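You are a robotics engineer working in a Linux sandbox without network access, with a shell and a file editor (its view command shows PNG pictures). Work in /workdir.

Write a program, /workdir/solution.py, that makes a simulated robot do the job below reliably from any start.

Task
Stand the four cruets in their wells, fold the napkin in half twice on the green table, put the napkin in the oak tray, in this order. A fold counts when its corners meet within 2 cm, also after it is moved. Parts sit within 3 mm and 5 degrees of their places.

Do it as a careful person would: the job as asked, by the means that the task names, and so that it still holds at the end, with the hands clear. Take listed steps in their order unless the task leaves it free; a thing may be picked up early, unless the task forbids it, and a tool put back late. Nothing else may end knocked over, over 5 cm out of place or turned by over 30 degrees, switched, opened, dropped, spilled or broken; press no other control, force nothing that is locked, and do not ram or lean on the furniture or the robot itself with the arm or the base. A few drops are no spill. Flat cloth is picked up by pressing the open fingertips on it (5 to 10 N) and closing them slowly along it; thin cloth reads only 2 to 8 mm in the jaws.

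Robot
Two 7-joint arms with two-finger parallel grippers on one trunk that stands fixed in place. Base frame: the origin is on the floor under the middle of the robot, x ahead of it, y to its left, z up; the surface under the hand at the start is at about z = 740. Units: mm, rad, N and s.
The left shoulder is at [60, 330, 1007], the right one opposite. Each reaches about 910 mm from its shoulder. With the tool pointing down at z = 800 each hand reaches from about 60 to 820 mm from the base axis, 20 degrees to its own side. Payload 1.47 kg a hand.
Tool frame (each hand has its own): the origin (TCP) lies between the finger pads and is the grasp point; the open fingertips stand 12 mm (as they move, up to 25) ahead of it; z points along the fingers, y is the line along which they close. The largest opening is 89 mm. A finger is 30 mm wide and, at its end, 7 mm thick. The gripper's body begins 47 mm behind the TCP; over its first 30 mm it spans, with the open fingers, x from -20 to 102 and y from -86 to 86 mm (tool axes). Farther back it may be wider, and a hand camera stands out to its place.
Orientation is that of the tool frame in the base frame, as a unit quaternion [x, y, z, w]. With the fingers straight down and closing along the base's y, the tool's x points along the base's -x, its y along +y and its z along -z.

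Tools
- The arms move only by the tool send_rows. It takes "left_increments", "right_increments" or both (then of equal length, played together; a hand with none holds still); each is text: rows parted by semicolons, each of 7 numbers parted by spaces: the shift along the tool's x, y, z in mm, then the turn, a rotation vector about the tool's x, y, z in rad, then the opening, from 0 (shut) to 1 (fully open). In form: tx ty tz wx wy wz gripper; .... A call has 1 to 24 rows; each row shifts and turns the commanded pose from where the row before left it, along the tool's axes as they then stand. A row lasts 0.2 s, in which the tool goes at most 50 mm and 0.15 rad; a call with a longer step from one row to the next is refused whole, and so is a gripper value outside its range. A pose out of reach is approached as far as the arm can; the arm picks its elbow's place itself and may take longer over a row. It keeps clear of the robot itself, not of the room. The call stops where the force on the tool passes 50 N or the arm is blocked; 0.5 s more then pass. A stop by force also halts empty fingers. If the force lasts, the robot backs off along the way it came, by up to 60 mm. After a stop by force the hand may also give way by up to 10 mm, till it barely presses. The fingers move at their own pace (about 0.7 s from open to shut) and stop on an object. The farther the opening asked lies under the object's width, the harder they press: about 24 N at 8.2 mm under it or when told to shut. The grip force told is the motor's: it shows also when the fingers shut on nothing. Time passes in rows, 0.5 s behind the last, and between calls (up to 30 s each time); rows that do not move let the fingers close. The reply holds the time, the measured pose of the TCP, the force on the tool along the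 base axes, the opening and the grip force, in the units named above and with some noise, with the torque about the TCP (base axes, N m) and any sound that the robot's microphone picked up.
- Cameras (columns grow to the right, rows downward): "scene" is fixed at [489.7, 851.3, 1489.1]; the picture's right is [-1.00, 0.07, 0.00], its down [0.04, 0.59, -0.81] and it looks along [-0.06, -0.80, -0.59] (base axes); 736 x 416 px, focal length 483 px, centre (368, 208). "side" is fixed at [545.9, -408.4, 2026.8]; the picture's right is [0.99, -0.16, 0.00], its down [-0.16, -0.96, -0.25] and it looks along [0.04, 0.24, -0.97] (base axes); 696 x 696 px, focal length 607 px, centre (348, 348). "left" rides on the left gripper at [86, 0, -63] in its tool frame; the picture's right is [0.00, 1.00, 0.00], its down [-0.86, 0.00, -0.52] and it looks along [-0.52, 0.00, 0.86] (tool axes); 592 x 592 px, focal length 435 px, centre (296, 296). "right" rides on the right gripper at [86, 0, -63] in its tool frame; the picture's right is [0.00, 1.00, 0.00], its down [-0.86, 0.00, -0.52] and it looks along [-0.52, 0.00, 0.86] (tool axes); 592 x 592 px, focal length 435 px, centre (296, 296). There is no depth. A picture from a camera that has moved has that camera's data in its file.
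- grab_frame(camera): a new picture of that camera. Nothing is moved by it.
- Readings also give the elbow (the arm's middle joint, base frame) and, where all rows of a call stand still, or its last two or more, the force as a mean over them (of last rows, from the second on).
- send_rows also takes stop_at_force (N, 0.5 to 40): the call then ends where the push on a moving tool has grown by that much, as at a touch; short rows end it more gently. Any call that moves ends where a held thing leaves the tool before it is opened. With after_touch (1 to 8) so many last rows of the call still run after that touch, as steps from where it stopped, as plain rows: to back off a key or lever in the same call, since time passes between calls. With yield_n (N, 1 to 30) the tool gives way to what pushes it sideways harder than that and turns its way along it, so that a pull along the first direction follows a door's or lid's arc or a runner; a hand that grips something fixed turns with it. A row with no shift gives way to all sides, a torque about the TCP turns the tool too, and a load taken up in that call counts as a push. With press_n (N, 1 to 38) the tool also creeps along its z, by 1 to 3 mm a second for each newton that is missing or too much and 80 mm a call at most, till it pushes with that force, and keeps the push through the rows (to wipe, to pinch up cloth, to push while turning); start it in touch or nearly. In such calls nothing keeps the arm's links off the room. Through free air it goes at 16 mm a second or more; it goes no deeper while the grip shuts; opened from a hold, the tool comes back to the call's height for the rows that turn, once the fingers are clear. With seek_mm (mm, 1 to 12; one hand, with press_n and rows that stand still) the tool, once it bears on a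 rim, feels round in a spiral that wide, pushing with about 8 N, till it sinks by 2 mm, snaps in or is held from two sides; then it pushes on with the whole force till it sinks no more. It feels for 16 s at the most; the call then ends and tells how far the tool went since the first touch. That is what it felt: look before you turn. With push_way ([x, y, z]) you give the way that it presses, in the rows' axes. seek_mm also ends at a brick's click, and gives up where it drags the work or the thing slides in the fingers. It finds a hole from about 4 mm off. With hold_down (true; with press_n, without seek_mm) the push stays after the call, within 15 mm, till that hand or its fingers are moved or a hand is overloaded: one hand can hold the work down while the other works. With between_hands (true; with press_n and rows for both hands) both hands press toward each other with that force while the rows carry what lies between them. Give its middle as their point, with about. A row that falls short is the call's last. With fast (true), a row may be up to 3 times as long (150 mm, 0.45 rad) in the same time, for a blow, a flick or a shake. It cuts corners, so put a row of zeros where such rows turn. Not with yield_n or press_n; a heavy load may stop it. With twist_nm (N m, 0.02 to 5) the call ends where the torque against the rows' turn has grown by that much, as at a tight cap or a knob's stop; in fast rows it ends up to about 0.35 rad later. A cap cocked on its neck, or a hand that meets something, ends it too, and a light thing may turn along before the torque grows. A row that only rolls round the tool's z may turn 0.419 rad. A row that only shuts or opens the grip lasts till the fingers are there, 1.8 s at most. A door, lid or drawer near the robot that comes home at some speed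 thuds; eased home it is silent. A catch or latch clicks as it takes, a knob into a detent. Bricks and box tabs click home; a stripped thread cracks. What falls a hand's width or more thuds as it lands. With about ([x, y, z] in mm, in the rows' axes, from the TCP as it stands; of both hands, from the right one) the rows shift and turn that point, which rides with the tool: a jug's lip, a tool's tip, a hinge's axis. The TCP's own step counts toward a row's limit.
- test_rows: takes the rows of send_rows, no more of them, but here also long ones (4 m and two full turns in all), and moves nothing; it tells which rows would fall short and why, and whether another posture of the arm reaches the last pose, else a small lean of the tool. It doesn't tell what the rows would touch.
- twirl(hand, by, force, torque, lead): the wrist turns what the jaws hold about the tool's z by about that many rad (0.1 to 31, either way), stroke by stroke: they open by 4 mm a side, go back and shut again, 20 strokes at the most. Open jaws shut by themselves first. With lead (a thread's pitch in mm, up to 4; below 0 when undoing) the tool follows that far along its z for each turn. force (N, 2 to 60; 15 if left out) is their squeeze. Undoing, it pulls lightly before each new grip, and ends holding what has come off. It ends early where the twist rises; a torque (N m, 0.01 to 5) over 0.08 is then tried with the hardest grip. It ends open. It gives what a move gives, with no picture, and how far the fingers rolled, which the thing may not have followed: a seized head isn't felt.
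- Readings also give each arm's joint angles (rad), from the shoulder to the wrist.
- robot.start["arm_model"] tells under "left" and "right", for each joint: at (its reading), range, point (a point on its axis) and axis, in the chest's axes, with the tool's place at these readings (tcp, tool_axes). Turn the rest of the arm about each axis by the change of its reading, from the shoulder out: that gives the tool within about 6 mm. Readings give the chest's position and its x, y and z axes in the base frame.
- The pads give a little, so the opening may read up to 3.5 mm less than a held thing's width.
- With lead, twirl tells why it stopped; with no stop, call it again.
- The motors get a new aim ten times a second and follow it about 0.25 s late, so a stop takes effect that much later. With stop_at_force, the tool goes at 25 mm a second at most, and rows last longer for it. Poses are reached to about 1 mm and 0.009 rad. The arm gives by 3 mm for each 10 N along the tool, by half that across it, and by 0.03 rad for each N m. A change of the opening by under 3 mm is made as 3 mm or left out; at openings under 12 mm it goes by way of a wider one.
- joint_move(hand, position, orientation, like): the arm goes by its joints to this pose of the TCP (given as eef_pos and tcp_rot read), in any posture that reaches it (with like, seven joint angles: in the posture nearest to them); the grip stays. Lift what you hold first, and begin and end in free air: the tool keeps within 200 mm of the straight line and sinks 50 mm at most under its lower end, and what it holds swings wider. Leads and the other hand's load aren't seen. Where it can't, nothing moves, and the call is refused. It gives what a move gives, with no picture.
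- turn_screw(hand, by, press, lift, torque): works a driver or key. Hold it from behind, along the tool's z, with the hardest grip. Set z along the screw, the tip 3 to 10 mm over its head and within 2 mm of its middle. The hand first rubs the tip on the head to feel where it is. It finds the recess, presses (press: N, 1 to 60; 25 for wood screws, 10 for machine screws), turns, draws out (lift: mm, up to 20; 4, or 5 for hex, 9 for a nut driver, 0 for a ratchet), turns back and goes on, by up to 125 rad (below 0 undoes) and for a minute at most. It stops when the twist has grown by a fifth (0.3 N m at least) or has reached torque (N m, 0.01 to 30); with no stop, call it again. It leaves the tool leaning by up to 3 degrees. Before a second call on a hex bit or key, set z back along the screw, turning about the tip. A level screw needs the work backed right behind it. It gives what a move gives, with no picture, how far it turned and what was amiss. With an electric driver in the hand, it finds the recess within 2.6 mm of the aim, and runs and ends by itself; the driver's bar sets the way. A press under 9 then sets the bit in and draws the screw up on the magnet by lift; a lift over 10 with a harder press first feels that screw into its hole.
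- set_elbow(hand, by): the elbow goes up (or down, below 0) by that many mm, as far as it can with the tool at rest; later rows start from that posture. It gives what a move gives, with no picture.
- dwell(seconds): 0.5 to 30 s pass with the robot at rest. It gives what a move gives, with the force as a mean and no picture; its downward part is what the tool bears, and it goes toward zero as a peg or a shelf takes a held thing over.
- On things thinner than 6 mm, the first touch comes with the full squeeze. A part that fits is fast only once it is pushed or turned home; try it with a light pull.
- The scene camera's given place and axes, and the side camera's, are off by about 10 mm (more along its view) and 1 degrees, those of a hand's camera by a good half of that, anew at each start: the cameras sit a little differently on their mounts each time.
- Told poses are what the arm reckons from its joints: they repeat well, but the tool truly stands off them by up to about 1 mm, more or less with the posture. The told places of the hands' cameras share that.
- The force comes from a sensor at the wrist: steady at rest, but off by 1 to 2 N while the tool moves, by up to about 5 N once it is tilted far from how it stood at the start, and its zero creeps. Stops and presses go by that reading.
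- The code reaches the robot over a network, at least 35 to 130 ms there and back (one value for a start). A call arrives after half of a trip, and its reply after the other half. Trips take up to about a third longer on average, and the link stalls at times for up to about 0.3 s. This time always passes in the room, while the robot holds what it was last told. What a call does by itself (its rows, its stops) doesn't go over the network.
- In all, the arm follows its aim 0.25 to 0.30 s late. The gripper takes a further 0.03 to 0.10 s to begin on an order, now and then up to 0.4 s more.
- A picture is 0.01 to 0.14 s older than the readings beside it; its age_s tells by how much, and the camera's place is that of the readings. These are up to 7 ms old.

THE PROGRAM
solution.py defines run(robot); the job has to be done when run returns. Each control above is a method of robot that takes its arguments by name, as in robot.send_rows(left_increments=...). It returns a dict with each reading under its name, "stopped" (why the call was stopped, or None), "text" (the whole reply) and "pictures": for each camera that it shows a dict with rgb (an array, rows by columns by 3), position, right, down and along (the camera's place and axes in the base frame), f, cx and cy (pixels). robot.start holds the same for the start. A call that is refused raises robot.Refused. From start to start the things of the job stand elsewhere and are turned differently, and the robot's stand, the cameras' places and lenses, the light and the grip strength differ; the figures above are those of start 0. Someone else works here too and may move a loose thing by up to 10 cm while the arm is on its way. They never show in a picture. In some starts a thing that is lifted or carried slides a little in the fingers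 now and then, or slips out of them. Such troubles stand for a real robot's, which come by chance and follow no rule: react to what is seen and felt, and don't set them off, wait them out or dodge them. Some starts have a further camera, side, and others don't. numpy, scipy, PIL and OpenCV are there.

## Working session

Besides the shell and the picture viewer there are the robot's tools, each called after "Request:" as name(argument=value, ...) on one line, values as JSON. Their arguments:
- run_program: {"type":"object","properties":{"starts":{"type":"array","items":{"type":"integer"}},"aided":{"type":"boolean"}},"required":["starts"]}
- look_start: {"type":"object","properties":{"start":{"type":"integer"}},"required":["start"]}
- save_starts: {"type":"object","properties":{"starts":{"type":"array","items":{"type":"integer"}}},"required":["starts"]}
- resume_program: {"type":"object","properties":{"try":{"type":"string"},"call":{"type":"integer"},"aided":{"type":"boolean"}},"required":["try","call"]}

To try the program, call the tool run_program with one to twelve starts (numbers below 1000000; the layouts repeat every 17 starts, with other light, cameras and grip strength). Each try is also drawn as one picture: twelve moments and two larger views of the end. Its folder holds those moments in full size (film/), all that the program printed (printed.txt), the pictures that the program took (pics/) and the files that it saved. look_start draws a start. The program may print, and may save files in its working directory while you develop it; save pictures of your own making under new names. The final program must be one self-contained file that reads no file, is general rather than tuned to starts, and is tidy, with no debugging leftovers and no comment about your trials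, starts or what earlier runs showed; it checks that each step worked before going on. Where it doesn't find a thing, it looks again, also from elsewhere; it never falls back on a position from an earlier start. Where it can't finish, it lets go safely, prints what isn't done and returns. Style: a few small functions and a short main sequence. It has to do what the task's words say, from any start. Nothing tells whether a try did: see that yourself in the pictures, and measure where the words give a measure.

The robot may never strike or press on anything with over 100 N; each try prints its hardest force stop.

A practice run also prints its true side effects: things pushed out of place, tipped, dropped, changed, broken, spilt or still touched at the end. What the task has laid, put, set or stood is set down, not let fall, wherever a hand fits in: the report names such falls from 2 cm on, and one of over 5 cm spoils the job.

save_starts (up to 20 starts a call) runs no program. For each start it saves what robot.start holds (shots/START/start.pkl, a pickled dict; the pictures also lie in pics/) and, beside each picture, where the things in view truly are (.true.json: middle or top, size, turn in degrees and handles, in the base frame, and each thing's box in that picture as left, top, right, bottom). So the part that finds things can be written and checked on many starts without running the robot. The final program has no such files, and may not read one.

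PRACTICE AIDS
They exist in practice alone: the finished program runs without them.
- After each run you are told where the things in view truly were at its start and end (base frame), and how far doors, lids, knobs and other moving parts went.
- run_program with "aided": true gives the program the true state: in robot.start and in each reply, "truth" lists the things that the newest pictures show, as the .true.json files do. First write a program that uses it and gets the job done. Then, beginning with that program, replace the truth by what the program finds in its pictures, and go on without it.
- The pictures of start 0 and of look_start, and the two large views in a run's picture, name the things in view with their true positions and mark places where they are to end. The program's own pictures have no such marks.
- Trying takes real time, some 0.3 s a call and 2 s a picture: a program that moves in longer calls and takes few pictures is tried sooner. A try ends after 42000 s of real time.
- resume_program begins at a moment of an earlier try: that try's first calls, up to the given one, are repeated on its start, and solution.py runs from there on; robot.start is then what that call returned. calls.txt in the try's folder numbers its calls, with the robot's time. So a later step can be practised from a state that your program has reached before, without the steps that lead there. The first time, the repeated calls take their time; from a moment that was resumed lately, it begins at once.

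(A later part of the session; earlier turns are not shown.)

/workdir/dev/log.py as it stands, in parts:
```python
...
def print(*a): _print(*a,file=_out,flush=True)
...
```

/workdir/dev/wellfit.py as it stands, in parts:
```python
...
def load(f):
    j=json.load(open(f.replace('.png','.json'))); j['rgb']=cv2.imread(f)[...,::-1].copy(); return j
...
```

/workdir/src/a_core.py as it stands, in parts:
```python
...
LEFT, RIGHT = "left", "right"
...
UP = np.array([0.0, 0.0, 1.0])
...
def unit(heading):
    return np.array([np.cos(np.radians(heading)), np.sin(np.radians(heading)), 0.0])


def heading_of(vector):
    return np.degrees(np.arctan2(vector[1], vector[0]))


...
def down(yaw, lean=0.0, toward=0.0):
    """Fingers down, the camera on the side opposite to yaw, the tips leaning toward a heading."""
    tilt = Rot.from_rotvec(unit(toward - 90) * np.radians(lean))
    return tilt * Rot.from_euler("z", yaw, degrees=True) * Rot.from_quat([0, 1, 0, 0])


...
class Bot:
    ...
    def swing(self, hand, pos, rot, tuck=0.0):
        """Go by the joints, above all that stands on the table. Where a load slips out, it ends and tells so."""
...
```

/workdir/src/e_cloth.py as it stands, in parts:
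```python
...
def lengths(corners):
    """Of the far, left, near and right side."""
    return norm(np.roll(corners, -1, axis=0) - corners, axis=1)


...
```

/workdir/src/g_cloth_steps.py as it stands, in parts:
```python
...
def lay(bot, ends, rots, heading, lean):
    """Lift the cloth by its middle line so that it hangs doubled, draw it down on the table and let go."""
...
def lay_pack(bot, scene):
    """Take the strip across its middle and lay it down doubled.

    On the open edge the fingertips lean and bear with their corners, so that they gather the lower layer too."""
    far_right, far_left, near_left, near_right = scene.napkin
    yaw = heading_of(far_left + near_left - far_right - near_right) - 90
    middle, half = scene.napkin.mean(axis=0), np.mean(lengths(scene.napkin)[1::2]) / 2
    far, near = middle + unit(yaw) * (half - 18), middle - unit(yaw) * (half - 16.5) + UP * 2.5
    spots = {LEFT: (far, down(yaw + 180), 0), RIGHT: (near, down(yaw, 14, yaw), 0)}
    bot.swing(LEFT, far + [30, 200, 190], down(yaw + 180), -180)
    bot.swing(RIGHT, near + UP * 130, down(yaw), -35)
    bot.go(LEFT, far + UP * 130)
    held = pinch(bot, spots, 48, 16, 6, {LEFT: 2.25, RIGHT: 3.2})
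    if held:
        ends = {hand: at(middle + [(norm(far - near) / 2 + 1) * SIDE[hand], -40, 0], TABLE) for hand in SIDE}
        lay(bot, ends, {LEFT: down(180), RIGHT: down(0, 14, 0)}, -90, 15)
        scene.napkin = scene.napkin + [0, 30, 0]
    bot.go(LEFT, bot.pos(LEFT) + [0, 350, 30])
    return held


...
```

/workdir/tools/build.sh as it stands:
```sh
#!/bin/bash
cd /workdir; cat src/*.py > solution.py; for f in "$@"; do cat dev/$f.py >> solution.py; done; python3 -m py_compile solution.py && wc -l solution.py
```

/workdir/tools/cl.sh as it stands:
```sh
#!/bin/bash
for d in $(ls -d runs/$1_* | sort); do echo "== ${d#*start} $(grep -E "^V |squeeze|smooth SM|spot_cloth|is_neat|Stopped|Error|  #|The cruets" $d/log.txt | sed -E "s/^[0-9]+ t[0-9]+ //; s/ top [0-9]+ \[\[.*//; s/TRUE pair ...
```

```bash
cd /workdir && grep -h "  #" runs/040_*/log.txt | sed -E 's/^  # [0-9]+ [0-9.]+ //' | cut -c1-110 | sed -E 's/[0-9.]+/N/g' | sort | uniq -c | sort -rn | head; python3 - <<'E'
p='src/g_cloth_steps.py'
s=open(p).read()
old=s[s.index('    On the open edge the fingertips lean'):s.index('    bot.swing(LEFT, far + [30')]
new='''    The fingertips lean and bear with their outer corners, so that they gather the lower layer too."""
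    far_right, far_left, near_left, near_right = scene.napkin
    yaw = heading_of(far_left + near_left - far_right - near_right) - 90
    middle, half = scene.napkin.mean(axis=0), np.mean(lengths(scene.napkin)[1::2]) / 2
    far, near = middle + unit(yaw) * (half - 18) + UP * 1.8, middle - unit(yaw) * (half - 16.5) + UP * 2.5
    spots = {LEFT: (far, down(yaw + 180, 10, yaw + 180), 0), RIGHT: (near, down(yaw, 14, yaw), 0)}
'''
s=s.replace(old,new)
s=s.replace("lay(bot, ends, {LEFT: down(180), RIGHT: down(0, 14, 0)}, -90, 15)","lay(bot, ends, {LEFT: down(180, 10, 180), RIGHT: down(0, 14, 0)}, -90, 15)")
open(p,'w').write(s)
E
tools/build.sh log
```

```text
      1 [] ['left hand out of reach, approached as far as the arm can: row N (row N: the arm would meet the other arm;
      1 ['release'] ['stopped in row N (right hand): the held thing left the tool; the commanded pose is now the measu
      1 ['release'] ['stopped in row N (left hand): the held thing left the tool; the commanded pose is now the measur
      1 ['release'] ['right hand out of reach, approached as far as the arm can: row N (row N: the arm would meet the 
1266 solution.py
```

Request:
run_program(starts=[3541,3542,3543,3544,3545,3546,3547,3548,3549,3550,3551,3552], aided=true)

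```text
start 3541: the program ran to its end; ended at 379 s after 275 calls; force stops 0; side effects: none; picture: runs/041_start3541/film.png
truly, at the start (base frame, mm): salt shaker middle [573.0, 268.0, 771.0], turned 22.0 degrees; pepper shaker middle [443.0, 366.0, 773.0], turned 58.0 degrees; vinegar cruet middle [382.0, 187.0, 785.0], turned 175.0 degrees; oil cruet middle [310.0, 232.0, 785.0], turned -35.0 degrees; napkin middle [445.0, -18.0, 741.0], its own corners [[636.0, -160.0, 741.0], [586.0, 173.0, 741.0], [254.0, 122.0, 741.0], [300.0, -205.0, 741.0]], 100% lying open; green table top [595.0, -83.0, 740.0], turned 90.0 degrees; oak tray top [374.0, -380.0, 748.0], turned 90.0 degrees; oak tray middle [410.0, -380.0, 752.0], turned -90.0 degrees; tray leaflet middle [770.0, -246.0, 873.0], turned -98.0 degrees
truly, at the end (base frame, mm): salt shaker middle [529.0, -281.0, 779.0], turned -6.0 degrees; pepper shaker middle [529.0, -337.0, 781.0], turned 33.0 degrees; vinegar cruet middle [530.0, -398.0, 793.0], turned 146.0 degrees; oil cruet middle [528.0, -464.0, 793.0], turned -33.0 degrees; napkin middle [373.0, -378.0, 750.0], its own corners [[295.0, -295.0, 750.0], [293.0, -295.0, 750.0], [292.0, -296.0, 751.0], [295.0, -299.0, 749.0]], 26% lying open; green table top [595.0, -83.0, 740.0], turned 90.0 degrees; oak tray top [373.0, -378.0, 748.0], turned 90.0 degrees; oak tray middle [409.0, -378.0, 752.0], turned -90.0 degrees; tray leaflet middle [770.0, -246.0, 873.0], turned -98.0 degrees

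start 3542: the program ran to its end; ended at 438 s after 297 calls; force stops 0; side effects: none; picture: runs/041_start3542/film.png
truly, at the start (base frame, mm): salt shaker middle [663.0, 227.0, 771.0], turned 57.0 degrees; pepper shaker middle [487.0, 255.0, 773.0], turned 172.0 degrees; vinegar cruet middle [361.0, 366.0, 785.0], turned -7.0 degrees; oil cruet middle [251.0, 401.0, 785.0], turned -129.0 degrees; napkin middle [408.0, 55.0, 741.0], its own corners [[592.0, -96.0, 741.0], [558.0, 238.0, 741.0], [224.0, 204.0, 741.0], [254.0, -125.0, 741.0]], 100% lying open; green table top [595.0, -33.0, 740.0], turned 90.0 degrees; oak tray top [374.0, -330.0, 748.0], turned 90.0 degrees; oak tray middle [410.0, -330.0, 752.0], turned -90.0 degrees; tray leaflet middle [780.0, -297.0, 873.0], turned -95.0 degrees
truly, at the end (base frame, mm): salt shaker middle [530.0, -233.0, 779.0], turned 44.0 degrees; pepper shaker middle [530.0, -287.0, 781.0], turned 162.0 degrees; vinegar cruet middle [530.0, -348.0, 793.0], turned -50.0 degrees; oil cruet middle [531.0, -416.0, 793.0], turned 173.0 degrees; napkin middle [374.0, -327.0, 750.0], its own corners [[296.0, -246.0, 749.0], [293.0, -246.0, 750.0], [292.0, -245.0, 751.0], [294.0, -250.0, 749.0]], 26% lying open; green table top [595.0, -33.0, 740.0], turned 90.0 degrees; oak tray top [374.0, -330.0, 748.0], turned 90.0 degrees; oak tray middle [410.0, -330.0, 752.0], turned -90.0 degrees; tray leaflet middle [780.0, -297.0, 873.0], turned -95.0 degrees

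start 3543: the program ran to its end; ended at 389 s after 269 calls; force stops 0; side effects: none; picture: runs/041_start3543/film.png
truly, at the start (base frame, mm): salt shaker middle [503.0, 254.0, 771.0], turned 40.0 degrees; pepper shaker middle [486.0, 147.0, 773.0], turned 158.0 degrees; vinegar cruet middle [672.0, 227.0, 785.0], turned -104.0 degrees; oil cruet middle [411.0, 114.0, 785.0], turned 61.0 degrees; napkin middle [595.0, -68.0, 741.0], its own corners [[786.0, -210.0, 741.0], [736.0, 123.0, 741.0], [404.0, 72.0, 741.0], [450.0, -255.0, 741.0]], 100% lying open; green table top [745.0, -133.0, 740.0], turned 90.0 degrees; oak tray top [524.0, -430.0, 748.0], turned 90.0 degrees
truly, at the end (base frame, mm): salt shaker middle [680.0, -333.0, 779.0], turned 37.0 degrees; pepper shaker middle [680.0, -388.0, 781.0], turned -160.0 degrees; vinegar cruet middle [681.0, -448.0, 793.0], turned -107.0 degrees; oil cruet middle [681.0, -516.0, 793.0], turned 55.0 degrees; napkin middle [524.0, -430.0, 750.0], its own corners [[447.0, -346.0, 750.0], [447.0, -345.0, 751.0], [446.0, -345.0, 752.0], [447.0, -350.0, 749.0]], 26% lying open; green table top [745.0, -133.0, 740.0], turned 90.0 degrees; oak tray top [524.0, -430.0, 748.0], turned 90.0 degrees; oak tray middle [560.0, -430.0, 752.0], turned -90.0 degrees; tray leaflet middle [917.0, -282.0, 873.0], turned -94.0 degrees

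start 3544: the program ran to its end; ended at 445 s after 305 calls; force stops 0; side effects: none; picture: runs/041_start3544/film.png
truly, at the start (base frame, mm): salt shaker middle [315.0, 330.0, 771.0], turned -113.0 degrees; pepper shaker middle [484.0, 406.0, 773.0], turned 5.0 degrees; vinegar cruet middle [437.0, 273.0, 785.0], turned 61.0 degrees; oil cruet middle [549.0, 380.0, 785.0], turned -164.0 degrees; napkin middle [428.0, 4.0, 741.0], its own corners [[613.0, -146.0, 741.0], [577.0, 188.0, 741.0], [243.0, 152.0, 741.0], [275.0, -177.0, 741.0]], 100% lying open; green table top [595.0, -33.0, 740.0], turned 90.0 degrees; oak tray top [374.0, -330.0, 748.0], turned 90.0 degrees; oak tray middle [410.0, -330.0, 752.0], turned -90.0 degrees; tray leaflet middle [802.0, -276.0, 873.0], turned -79.0 degrees
truly, at the end (base frame, mm): salt shaker middle [530.0, -233.0, 779.0], turned -102.0 degrees; pepper shaker middle [529.0, -287.0, 781.0], turned 4.0 degrees; vinegar cruet middle [529.0, -349.0, 793.0], turned 40.0 degrees; oil cruet middle [530.0, -415.0, 793.0], turned 158.0 degrees; napkin middle [373.0, -326.0, 750.0], its own corners [[294.0, -246.0, 749.0], [291.0, -245.0, 750.0], [290.0, -246.0, 751.0], [293.0, -249.0, 749.0]], 26% lying open; green table top [595.0, -33.0, 740.0], turned 90.0 degrees; oak tray top [374.0, -330.0, 748.0], turned 90.0 degrees; oak tray middle [410.0, -330.0, 752.0], turned -90.0 degrees; tray leaflet middle [802.0, -276.0, 873.0], turned -79.0 degrees

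start 3545: the program ran to its end; ended at 453 s after 307 calls; force stops 0; side effects: none; picture: runs/041_start3545/film.png
truly, at the start (base frame, mm): salt shaker middle [593.0, 268.0, 771.0], turned 112.0 degrees; pepper shaker middle [343.0, 316.0, 773.0], turned -168.0 degrees; vinegar cruet middle [490.0, 387.0, 785.0], turned 1.0 degrees; oil cruet middle [766.0, 340.0, 785.0], turned -51.0 degrees; napkin middle [447.0, 63.0, 741.0], its own corners [[642.0, -74.0, 741.0], [583.0, 257.0, 741.0], [253.0, 198.0, 741.0], [307.0, -129.0, 741.0]], 100% lying open; green table top [645.0, -33.0, 740.0], turned 90.0 degrees; oak tray top [424.0, -330.0, 748.0], turned 90.0 degrees; oak tray middle [460.0, -330.0, 752.0], turned -90.0 degrees; tray leaflet middle [850.0, -193.0, 873.0], turned -98.0 degrees
truly, at the end (base frame, mm): salt shaker middle [580.0, -232.0, 779.0], turned 104.0 degrees; pepper shaker middle [581.0, -287.0, 781.0], turned 159.0 degrees; vinegar cruet middle [581.0, -349.0, 793.0], turned -33.0 degrees; oil cruet middle [581.0, -416.0, 793.0], turned -74.0 degrees; napkin middle [424.0, -328.0, 750.0], its own corners [[347.0, -245.0, 749.0], [344.0, -245.0, 750.0], [343.0, -245.0, 751.0], [347.0, -248.0, 749.0]], 26% lying open; green table top [645.0, -33.0, 740.0], turned 90.0 degrees; oak tray top [424.0, -330.0, 748.0], turned 90.0 degrees; oak tray middle [460.0, -330.0, 752.0], turned -90.0 degrees; tray leaflet middle [850.0, -193.0, 873.0], turned -98.0 degrees

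start 3546: the program ran to its end; ended at 356 s after 243 calls; force stops 0; side effects: none; picture: runs/041_start3546/film.png
truly, at the start (base frame, mm): salt shaker middle [468.0, 98.0, 772.0], turned -145.0 degrees; pepper shaker middle [372.0, 79.0, 774.0], turned -16.0 degrees; vinegar cruet middle [440.0, 207.0, 785.0], turned 92.0 degrees; oil cruet middle [516.0, 232.0, 785.0], turned -21.0 degrees; napkin middle [410.0, -77.0, 742.0], its own corners [[610.0, -204.0, 741.0], [540.0, 114.0, 741.0], [213.0, 50.0, 741.0], [278.0, -273.0, 741.0]], 98% lying open; green table top [595.0, -183.0, 740.0], turned 90.0 degrees; oak tray top [374.0, -480.0, 748.0], turned 90.0 degrees; oak tray middle [410.0, -480.0, 752.0], turned -90.0 degrees
truly, at the end (base frame, mm): salt shaker middle [529.0, -384.0, 779.0], turned -112.0 degrees; pepper shaker middle [530.0, -440.0, 781.0], turned -18.0 degrees; vinegar cruet middle [530.0, -499.0, 793.0], turned 7.0 degrees; oil cruet middle [530.0, -568.0, 793.0], turned -47.0 degrees; napkin middle [377.0, -482.0, 750.0], its own corners [[305.0, -396.0, 749.0], [302.0, -394.0, 750.0], [301.0, -394.0, 751.0], [303.0, -402.0, 749.0]], 26% lying open; green table top [595.0, -183.0, 740.0], turned 90.0 degrees; oak tray top [374.0, -480.0, 748.0], turned 90.0 degrees; oak tray middle [410.0, -480.0, 752.0], turned -90.0 degrees; tray leaflet middle [811.0, -372.0, 873.0], turned -99.0 degrees

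start 3547: the program ran to its end; ended at 440 s after 283 calls; force stops 0; side effects: none; picture: runs/041_start3547/film.png
truly, at the start (base frame, mm): salt shaker middle [424.0, 228.0, 771.0], turned 151.0 degrees; pepper shaker middle [724.0, 218.0, 773.0], turned 13.0 degrees; vinegar cruet middle [520.0, 232.0, 785.0], turned 95.0 degrees; oil cruet middle [714.0, 292.0, 785.0], turned -131.0 degrees; napkin middle [518.0, 11.0, 741.0], its own corners [[707.0, -134.0, 741.0], [661.0, 199.0, 741.0], [329.0, 154.0, 741.0], [370.0, -175.0, 741.0]], 100% lying open; green table top [695.0, -33.0, 740.0], turned 90.0 degrees; oak tray top [474.0, -330.0, 748.0], turned 90.0 degrees; oak tray middle [510.0, -330.0, 752.0], turned -90.0 degrees
truly, at the end (base frame, mm): salt shaker middle [630.0, -232.0, 779.0], turned -155.0 degrees; pepper shaker middle [631.0, -288.0, 781.0], turned 0.0 degrees; vinegar cruet middle [630.0, -350.0, 793.0], turned 92.0 degrees; oil cruet middle [630.0, -417.0, 793.0], turned -151.0 degrees; napkin middle [476.0, -330.0, 750.0], its own corners [[399.0, -246.0, 750.0], [400.0, -245.0, 750.0], [398.0, -245.0, 751.0], [400.0, -251.0, 749.0]], 26% lying open; green table top [695.0, -33.0, 740.0], turned 90.0 degrees; oak tray top [474.0, -330.0, 748.0], turned 90.0 degrees; oak tray middle [510.0, -330.0, 752.0], turned -90.0 degrees; tray leaflet middle [928.0, -227.0, 873.0], turned -94.0 degrees

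start 3548: the program ran to its end; ended at 573 s after 366 calls; force stops 0; side effects: none; picture: runs/041_start3548/film.png
truly, at the start (base frame, mm): salt shaker middle [403.0, 198.0, 771.0], turned -10.0 degrees; pepper shaker middle [772.0, 210.0, 773.0], turned -160.0 degrees; vinegar cruet middle [435.0, 279.0, 785.0], turned -93.0 degrees; oil cruet middle [553.0, 280.0, 785.0], turned 90.0 degrees; napkin middle [595.0, -18.0, 741.0], its own corners [[786.0, -160.0, 741.0], [736.0, 173.0, 741.0], [404.0, 122.0, 741.0], [450.0, -205.0, 741.0]], 100% lying open; green table top [745.0, -83.0, 740.0], turned 90.0 degrees; oak tray top [524.0, -380.0, 748.0], turned 90.0 degrees; oak tray middle [560.0, -380.0, 752.0], turned -90.0 degrees
truly, at the end (base frame, mm): salt shaker middle [679.0, -281.0, 779.0], turned -16.0 degrees; pepper shaker middle [679.0, -335.0, 781.0], turned -176.0 degrees; vinegar cruet middle [680.0, -398.0, 793.0], turned -109.0 degrees; oil cruet middle [681.0, -465.0, 793.0], turned 63.0 degrees; napkin middle [524.0, -379.0, 750.0], its own corners [[445.0, -297.0, 749.0], [444.0, -295.0, 750.0], [443.0, -296.0, 751.0], [444.0, -302.0, 749.0]], 26% lying open; green table top [745.0, -83.0, 740.0], turned 90.0 degrees; oak tray top [524.0, -379.0, 748.0], turned 90.0 degrees; oak tray middle [560.0, -379.0, 752.0], turned -90.0 degrees; tray leaflet middle [935.0, -325.0, 873.0], turned -95.0 degrees

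start 3549: the program ran to its end; ended at 469 s after 297 calls; force stops 0; side effects: none; picture: runs/041_start3549/film.png
truly, at the start (base frame, mm): salt shaker middle [390.0, 163.0, 771.0], turned -85.0 degrees; pepper shaker middle [387.0, 339.0, 773.0], turned -53.0 degrees; vinegar cruet middle [342.0, 250.0, 785.0], turned -61.0 degrees; oil cruet middle [699.0, 331.0, 785.0], turned 25.0 degrees; napkin middle [417.0, -29.0, 741.0], its own corners [[605.0, -175.0, 741.0], [562.0, 158.0, 741.0], [229.0, 115.0, 741.0], [268.0, -213.0, 741.0]], 100% lying open; green table top [595.0, -83.0, 740.0], turned 90.0 degrees; oak tray top [374.0, -380.0, 748.0], turned 90.0 degrees; oak tray middle [410.0, -380.0, 752.0], turned -90.0 degrees; tray leaflet middle [771.0, -316.0, 873.0], turned -97.0 degrees
truly, at the end (base frame, mm): salt shaker middle [530.0, -283.0, 779.0], turned -80.0 degrees; pepper shaker middle [531.0, -338.0, 781.0], turned -106.0 degrees; vinegar cruet middle [530.0, -398.0, 793.0], turned -64.0 degrees; oil cruet middle [530.0, -467.0, 793.0], turned 11.0 degrees; napkin middle [375.0, -378.0, 750.0], its own corners [[297.0, -296.0, 750.0], [295.0, -296.0, 751.0], [294.0, -296.0, 751.0], [297.0, -300.0, 749.0]], 26% lying open; green table top [595.0, -83.0, 740.0], turned 90.0 degrees; oak tray top [374.0, -380.0, 748.0], turned 90.0 degrees; oak tray middle [410.0, -380.0, 752.0], turned -90.0 degrees; tray leaflet middle [771.0, -316.0, 873.0], turned -97.0 degrees

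start 3550: the program ran to its end; ended at 443 s after 322 calls; force stops 0; side effects: none; picture: runs/041_start3550/film.png
truly, at the start (base frame, mm): salt shaker middle [550.0, 281.0, 771.0], turned -129.0 degrees; pepper shaker middle [653.0, 342.0, 773.0], turned 91.0 degrees; vinegar cruet middle [408.0, 330.0, 785.0], turned 124.0 degrees; oil cruet middle [737.0, 279.0, 785.0], turned -90.0 degrees; napkin middle [521.0, 6.0, 741.0], its own corners [[701.0, -150.0, 741.0], [675.0, 186.0, 741.0], [341.0, 160.0, 741.0], [363.0, -170.0, 741.0]], 100% lying open; green table top [695.0, -33.0, 740.0], turned 90.0 degrees; oak tray top [474.0, -330.0, 748.0], turned 90.0 degrees; oak tray middle [510.0, -330.0, 752.0], turned -90.0 degrees
truly, at the end (base frame, mm): salt shaker middle [630.0, -232.0, 779.0], turned -146.0 degrees; pepper shaker middle [630.0, -287.0, 781.0], turned 59.0 degrees; vinegar cruet middle [630.0, -349.0, 793.0], turned 107.0 degrees; oil cruet middle [630.0, -418.0, 793.0], turned -101.0 degrees; napkin middle [474.0, -333.0, 750.0], its own corners [[396.0, -251.0, 750.0], [395.0, -250.0, 751.0], [393.0, -250.0, 752.0], [397.0, -257.0, 749.0]], 25% lying open; green table top [695.0, -33.0, 740.0], turned 90.0 degrees; oak tray top [474.0, -330.0, 748.0], turned 90.0 degrees; oak tray middle [510.0, -330.0, 752.0], turned -90.0 degrees; tray leaflet middle [841.0, -302.0, 873.0], turned -93.0 degrees

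start 3551: the program ran to its end; ended at 487 s after 328 calls; force stops 0; side effects: none; picture: runs/041_start3551/film.png
truly, at the start (base frame, mm): salt shaker middle [736.0, 235.0, 771.0], turned -85.0 degrees; pepper shaker middle [496.0, 252.0, 773.0], turned -148.0 degrees; vinegar cruet middle [276.0, 271.0, 785.0], turned 28.0 degrees; oil cruet middle [433.0, 206.0, 785.0], turned -1.0 degrees; napkin middle [419.0, -33.0, 741.0], its own corners [[617.0, -167.0, 741.0], [552.0, 164.0, 741.0], [223.0, 98.0, 741.0], [283.0, -227.0, 741.0]], 100% lying open; green table top [595.0, -83.0, 740.0], turned 90.0 degrees; oak tray top [374.0, -380.0, 748.0], turned 90.0 degrees; oak tray middle [410.0, -380.0, 752.0], turned -90.0 degrees; tray leaflet middle [796.0, -339.0, 873.0], turned -75.0 degrees
truly, at the end (base frame, mm): salt shaker middle [531.0, -282.0, 779.0], turned -105.0 degrees; pepper shaker middle [531.0, -338.0, 781.0], turned -137.0 degrees; vinegar cruet middle [530.0, -399.0, 793.0], turned 33.0 degrees; oil cruet middle [531.0, -467.0, 793.0], turned -7.0 degrees; napkin middle [372.0, -380.0, 750.0], its own corners [[296.0, -296.0, 749.0], [293.0, -296.0, 750.0], [292.0, -297.0, 751.0], [295.0, -301.0, 749.0]], 25% lying open; green table top [595.0, -83.0, 740.0], turned 90.0 degrees; oak tray top [374.0, -380.0, 748.0], turned 90.0 degrees; oak tray middle [410.0, -380.0, 752.0], turned -90.0 degrees; tray leaflet middle [796.0, -339.0, 873.0], turned -75.0 degrees

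start 3552: the program ran to its end; ended at 424 s after 284 calls; force stops 0; side effects: none; picture: runs/041_start3552/film.png
truly, at the start (base frame, mm): salt shaker middle [389.0, 217.0, 771.0], turned 177.0 degrees; pepper shaker middle [458.0, 300.0, 773.0], turned -67.0 degrees; vinegar cruet middle [601.0, 382.0, 785.0], turned -100.0 degrees; oil cruet middle [683.0, 264.0, 785.0], turned 56.0 degrees; napkin middle [578.0, 68.0, 742.0], its own corners [[768.0, -73.0, 741.0], [723.0, 249.0, 741.0], [390.0, 204.0, 740.0], [432.0, -116.0, 741.0]], 98% lying open; green table top [745.0, -33.0, 740.0], turned 90.0 degrees; oak tray top [524.0, -330.0, 748.0], turned 90.0 degrees; oak tray middle [560.0, -330.0, 752.0], turned -90.0 degrees
truly, at the end (base frame, mm): salt shaker middle [680.0, -233.0, 779.0], turned 178.0 degrees; pepper shaker middle [681.0, -287.0, 781.0], turned -92.0 degrees; vinegar cruet middle [680.0, -348.0, 793.0], turned -123.0 degrees; oil cruet middle [680.0, -418.0, 793.0], turned 44.0 degrees; napkin middle [526.0, -330.0, 750.0], its own corners [[450.0, -246.0, 749.0], [448.0, -246.0, 750.0], [447.0, -245.0, 751.0], [450.0, -249.0, 749.0]], 26% lying open; green table top [745.0, -33.0, 740.0], turned 90.0 degrees; oak tray top [524.0, -330.0, 748.0], turned 90.0 degrees; oak tray middle [560.0, -330.0, 752.0], turned -90.0 degrees; tray leaflet middle [978.0, -222.0, 873.0], turned -94.0 degrees
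```

```bash
cd /workdir && tools/cl.sh 041 40 | cut -c1-420; grep -h "  #" runs/041_*/log.txt | sed -E 's/^  # [0-9]+ [0-9.]+ //' | cut -c1-110 | sed -E 's/[0-9.]+/N/g' | sort | uniq -c | sort -rn | head -12; cat runs/041_*/printed.txt | sort | uniq -c | head
```

```text
== 3541 [326 336 331 340.] 0.90 T 339 336 all 47; 1.9 1.9;[338 166 337 169.] 0.96 T 2 2 all 337;ok; 2.9 3.5;  # 243 330.5 ['release'] ['left hand ou;[170 169 169 165.] 0.96 T 7 2 all 10;ok; 6.4;[175 173 173 164.] 0.99 T 4 2 all 5;The cruets stand in their wells and the ;
== 3542 [330 337 332 339.] 0.88 T 339 337 all 47; 1.9 1.9;[338 167 338 169.] 0.95 T 2 1 all 338;ok; 3.1 3.6;  # 265 386.2 ['release'] ['left hand ou;[170 166 170 167.] 0.93 T 14 1 all 14;ok; 3.1;[175 173 173 164.] 0.95 T 4 2 all 6;The cruets stand in their wells and the ;
== 3543 [327 337 332 342.] 0.88 T 339 336 all 47; 1.9 1.9;[338 168 339 170.] 0.93 T 2 2 all 338;ok; 3.1 5.5;  # 241 342.9 ['release'] ['left hand ou;[170 167 170 167.] 0.96 T 10 2 all 13;ok; 3.6;[174 172 175 164.] 0.93 T 4 1 all 6;The cruets stand in their wells and the ;
== 3544 [332 336 332 341.] 0.90 T 339 337 all 47; 1.9 1.9;[338 166 337 170.] 0.97 T 2 2 all 338;ok; 3.0 3.4;  # 272 385.5 ['release'] ['left hand ou;[170 169 171 168.] 0.97 T 12 1 all 13;ok; 3.4;[176 172 174 166.] 0.97 T 3 2 all 5;The cruets stand in their wells and the ;
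== 3545   # 203 269.1 ['carry:oil'] ['stopped in;[337 333 332 340.] 0.95 T 339 335 all 47; 2.0 2.0;[338 168 339 169.] 0.97 T 2 2 all 338;ok; 2.8 4.4;  # 278 403.4 ['release'] ['left hand ou;[170 169 171 168.] 0.95 T 11 1 all 11;ok; 3.6;[176 174 175 165.] 0.94 T 3 1 all 5;The cruets stand in their wells and the ;
== 3546 [326 335 332 339.] 0.93 T 339 335 all 47; 2.0 2.0;[338 166 338 169.] 0.96 T 2 2 all 338;ok; 2.8 4.0;  # 212 305.7 ['release'] ['left hand ou;[170 168 170 166.] 0.95 T 11 1 all 12;ok; 7.6;[176 173 176 165.] 0.94 T 6 1 all 8;The cruets stand in their wells and the ;
== 3547 [334 336 332 341.] 0.93 T 339 337 all 47; 2.0 2.0;[337 166 338 170.] 0.88 T 1 5 all 339;ok; 3.1 3.9;  # 252 388.1 ['release'] ['left hand ou;[171 169 170 167.] 0.97 T 12 3 all 14;ok; 3.6;[175 171 176 167.] 0.93 T 5 2 all 7;The cruets stand in their wells and the ;
== 3548 [325 336 332 340.] 0.93 T 339 336 all 47; 2.0 2.0;[338 166 339 168.] 0.97 T 2 2 all 339;ok; 2.9 2.0;[319 166 327 169.] 0.89 T 8 7 all 328;SM;[337 164 339 168.] 0.91 T 6 2 all 339; 3.2 2.0;[318 166 318 169.] 0.92 T 3 2 all 317;SM;[336 165 338 167.] 0.88 T 2 2 all 338; 2.9 3.2;  # 336 524.6 ['release'] ['left hand ou;[170 168 170 167.] 0.94 T 13 1 all 14;ok; 3.2;[173 171 176 166.] 1.00 T 5 2 all 7;The cruets st
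== 3549 [326 337 331 340.] 0.88 T 339 336 all 47; 2.0 2.0;[337 166 338 169.] 0.96 T 1 2 all 338;ok; 3.2 3.6;  # 265 416.5 ['release'] ['left hand ou;[170 169 170 166.] 0.97 T 10 1 all 11;ok; 3.6;[176 173 174 164.] 0.96 T 4 1 all 5;The cruets stand in their wells and the ;
== 3550   # 200 244.8 ['carry:oil'] ['stopped in;[332 335 332 340.] 0.92 T 339 337 all 47; 2.0 2.0;[337 168 338 168.] 0.92 T 4 2 all 339;ok; 3.6 3.6;  # 294 395.8 ['release'] ['left hand ou;[170 167 172 169.] 0.94 T 16 4 all 17;ok; 6.7;[177 172 176 167.] 0.97 T 6 2 all 9;The cruets stand in their wells and the ;
== 3551   # 212 279.1 ['carry:oil'] ['stopped in;[334 334 332 342.] 0.96 T 339 335 all 47; 1.9 1.9;[338 167 338 170.] 0.97 T 3 1 all 338;ok; 3.7 3.7;  # 297 436.7 ['release'] ['left hand ou;[170 169 170 169.] 0.96 T 9 2 all 9;ok; 3.7;[176 173 174 165.] 0.97 T 5 2 all 5;The cruets stand in their wells and the ;
== 3552 [330 335 333 341.] 0.88 T 339 335 all 47; 2.0 2.0;[339 167 339 168.] 0.93 T 3 1 all 338;ok; 3.2 3.6;  # 255 378.1 ['release'] ['left hand ou;[171 168 171 167.] 0.97 T 13 1 all 13;ok; 3.6;[176 173 175 164.] 0.93 T 3 2 all 5;The cruets stand in their wells and the ;
     12 ['release'] ['left hand out of reach, approached as far as the arm can: row N (row N: the arm is stretched; sh
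      2 ['carry:oil'] ['stopped in row N (right hand): the held thing left the tool; the commanded pose is now the mea
      1 ['carry:oil'] ['stopped in row N (left hand): the held thing left the tool; the commanded pose is now the meas
```

```bash
cd /workdir && grep -h "  #.*release" runs/041_*/log.txt | cut -c1-200 | head -4; awk '$1>=236 && $1<=246' runs/041_start3541/all.txt | sed -E 's/ el \[[^]]*\] q \[[^]]*\]//g' | cut -c1-230; grep -n "^24[0-5]" runs/041_start3541/calls.txt | cut -c1-300 | head
```

```text
  # 243 330.5 ['release'] ['left hand out of reach, approached as far as the arm can: row 2 (row 2: the arm is stretched; short by 10.0 mm'] 
  # 265 386.2 ['release'] ['left hand out of reach, approached as far as the arm can: row 2 (row 2: the arm is stretched; short by 8.0 mm '] 
  # 241 342.9 ['release'] ['left hand out of reach, approached as far as the arm can: row 1 (row 1: the arm is stretched; short by 24.0 mm'] 
  # 272 385.5 ['release'] ['left hand out of reach, approached as far as the arm can: row 2 (row 2: the arm is stretched; short by 8.0 mm '] 
236 311.5 ['pinch'] send_rows l [575.5, 3.9, 767.7] F [1.2, -0.3, 15.9] gap 2.9 24.5 r [437.6, 11.8, 768.2] F [-0.6, -0.2, 16.8] gap 8.3 2.7
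237 318.7 ['squeeze'] send_rows r [438.2, 11.8, 769.3] F [-0.6, -0.2, 2.0] gap 4.8 6.8
238 320.9 ['squeeze'] send_rows r [437.9, 12.9, 769.4] F [-0.1, -0.3, 0.4] gap 3.5 24.1
239 322.8 ['lay'] send_rows l [574.1, 5.8, 930.9] F [0.0, -0.1, -0.1] gap 2.9 23.4 r [435.8, 9.0, 934.9] F [-0.1, 0.1, -0.3] gap 3.5 23.7
240 324.7 ['lay'] send_rows l [575.4, 201.9, 940.5] F [-3.0, -0.5, 0.3] gap 2.9 23.8 r [433.1, 202.9, 939.5] F [3.0, 0.4, 0.2] gap 3.5 23.8
241 328.1 ['lay'] send_rows l [577.0, -38.5, 773.9] F [-5.3, -0.4, 1.5] gap 3.2 24.6 r [433.8, -36.8, 776.0] F [5.0, 0.4, 0.6] gap 3.5 24.1
242 329.4 ['release'] send_rows l [580.0, -37.0, 777.0] F [0.2, -0.2, 0.0] gap 24.3 0.0 r [431.1, -38.4, 777.2] F [-0.3, 0.3, -0.2] gap 23.7 0.2
243 330.5 ['release'] send_rows l [579.4, -55.9, 807.9] F [0.2, -0.2, -0.1] gap 24.3 0.1 r [431.1, -62.0, 816.7] F [-0.5, 0.3, -0.4] gap 23.7 0.0
244 332.2 ['release'] send_rows l [579.1, -55.3, 916.4] F [0.0, 0.0, -0.2] gap 88.8 0.0 r [430.5, -61.4, 915.2] F [-0.5, 0.3, -0.4] gap 88.8 0.1
245 334.9 ['lay_pack'] send_rows l [576.9, 294.9, 946.7] F [-0.3, -0.6, -0.3] gap 88.8 0.1
246 337.2 ['find_napkin'] joint_move l [511.3, 383.7, 971.5] F [-0.2, 0.2, 0.0] gap 88.8 0.0
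240:240 324.7 s send_rows
241:241 328.1 s send_rows
242:242 329.4 s send_rows
243:243 330.5 s send_rows
244:244 332.2 s send_rows
245:245 334.9 s send_rows
```

```bash
cd /workdir && for d in runs/041_*; do grep spot_cloth $d/log.txt | tail -2 | head -1 | sed -E 's/.*TRUE //'; done; grep -h "  #" runs/040_*/log.txt | cut -c1-220; grep -h "^ *[0-9]* t[0-9]* lay\b" runs/041_start3541/log.txt
```

```text
pairs 7 2 all 10 top 755 [[427, 119], [425, 121], [423, 121], [426, 112]]
pairs 14 1 all 14 top 757 [[425, 122], [422, 123], [421, 122], [419, 109]]
pairs 10 2 all 13 top 756 [[444, 121], [443, 124], [442, 123], [441, 111]]
pairs 12 1 all 13 top 757 [[421, 118], [419, 120], [418, 120], [417, 107]]
pairs 11 1 all 11 top 756 [[426, 121], [422, 122], [421, 122], [422, 111]]
pairs 11 1 all 12 top 756 [[427, 119], [423, 121], [423, 120], [423, 109]]
pairs 12 3 all 14 top 756 [[422, 121], [423, 122], [420, 121], [419, 109]]
pairs 13 1 all 14 top 756 [[440, 124], [439, 126], [438, 125], [436, 112]]
pairs 10 1 all 11 top 756 [[423, 121], [421, 122], [421, 122], [422, 111]]
pairs 16 4 all 17 top 757 [[427, 122], [425, 124], [422, 122], [422, 107]]
pairs 9 2 all 9 top 755 [[425, 123], [423, 124], [421, 123], [422, 115]]
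pairs 13 1 all 13 top 756 [[439, 120], [436, 121], [436, 120], [435, 108]]
  # 104 200.7 ['release'] ['stopped in row 2 (left hand): the held thing left the tool; the commanded pose is now the measured one'] ST=stopped in row 2 (left hand): the held thing left the tool; 
  # 275 492.4 [] ['left hand out of reach, approached as far as the arm can: row 7 (row 7: the arm would meet the other arm; shor'] 
  # 103 179.0 ['release'] ['stopped in row 2 (right hand): the held thing left the tool; the commanded pose is now the measured one'] ST=stopped in row 2 (right hand): the held thing left the tool;
  # 265 488.0 ['release'] ['right hand out of reach, approached as far as the arm can: row 4 (row 4: the arm would meet the other arm; sho'] 
```

```bash
cd /workdir && ls runs/041_start3550/pics | tail -5; python3 - <<'E'
import json
for s in (3550,3542):
    m=json.load(open(f'runs/041_start{s}/meta.json'))
    print([(x['call'],x['tag']) for x in m][-5:])
    t=[q for q in m[-3]['truth'] if q['name']=='napkin'][0]; print(t)
E
```

```text
344_right.png
348_right.json
348_right.png
364_right.json
364_right.png
[(260, 'fold_once/find_napkin'), (278, 'fold_once/find_napkin'), (303, 'fold_again/find_napkin'), (307, 'put_in_tray/find_tray'), (322, 'put_in_tray')]
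{'name': 'napkin', 'centre': [502.0, 37.0, 743.0], 'corners': [[422.0, 122.0, 742.0], [421.0, -44.0, 754.0], [585.0, -45.0, 754.0], [591.0, 119.0, 741.0]], 'top_z': 757.0, 'own_corners': [[427.0, 122.0, 741.0], [425.0, 124.0, 742.0], [422.0, 122.0, 742.0], [422.0, 107.0, 741.0]], 'lies_open': 0.26}
[(229, 'fold_once/find_napkin'), (247, 'fold_once/find_napkin'), (274, 'fold_again/find_napkin'), (280, 'put_in_tray/find_tray'), (297, 'put_in_tray')]
{'name': 'napkin', 'centre': [501.0, 38.0, 742.0], 'corners': [[421.0, 122.0, 742.0], [419.0, -44.0, 755.0], [585.0, -44.0, 754.0], [589.0, 121.0, 741.0]], 'top_z': 757.0, 'own_corners': [[425.0, 122.0, 741.0], [422.0, 123.0, 742.0], [421.0, 122.0, 742.0], [419.0, 109.0, 741.0]], 'lies_open': 0.27}
```

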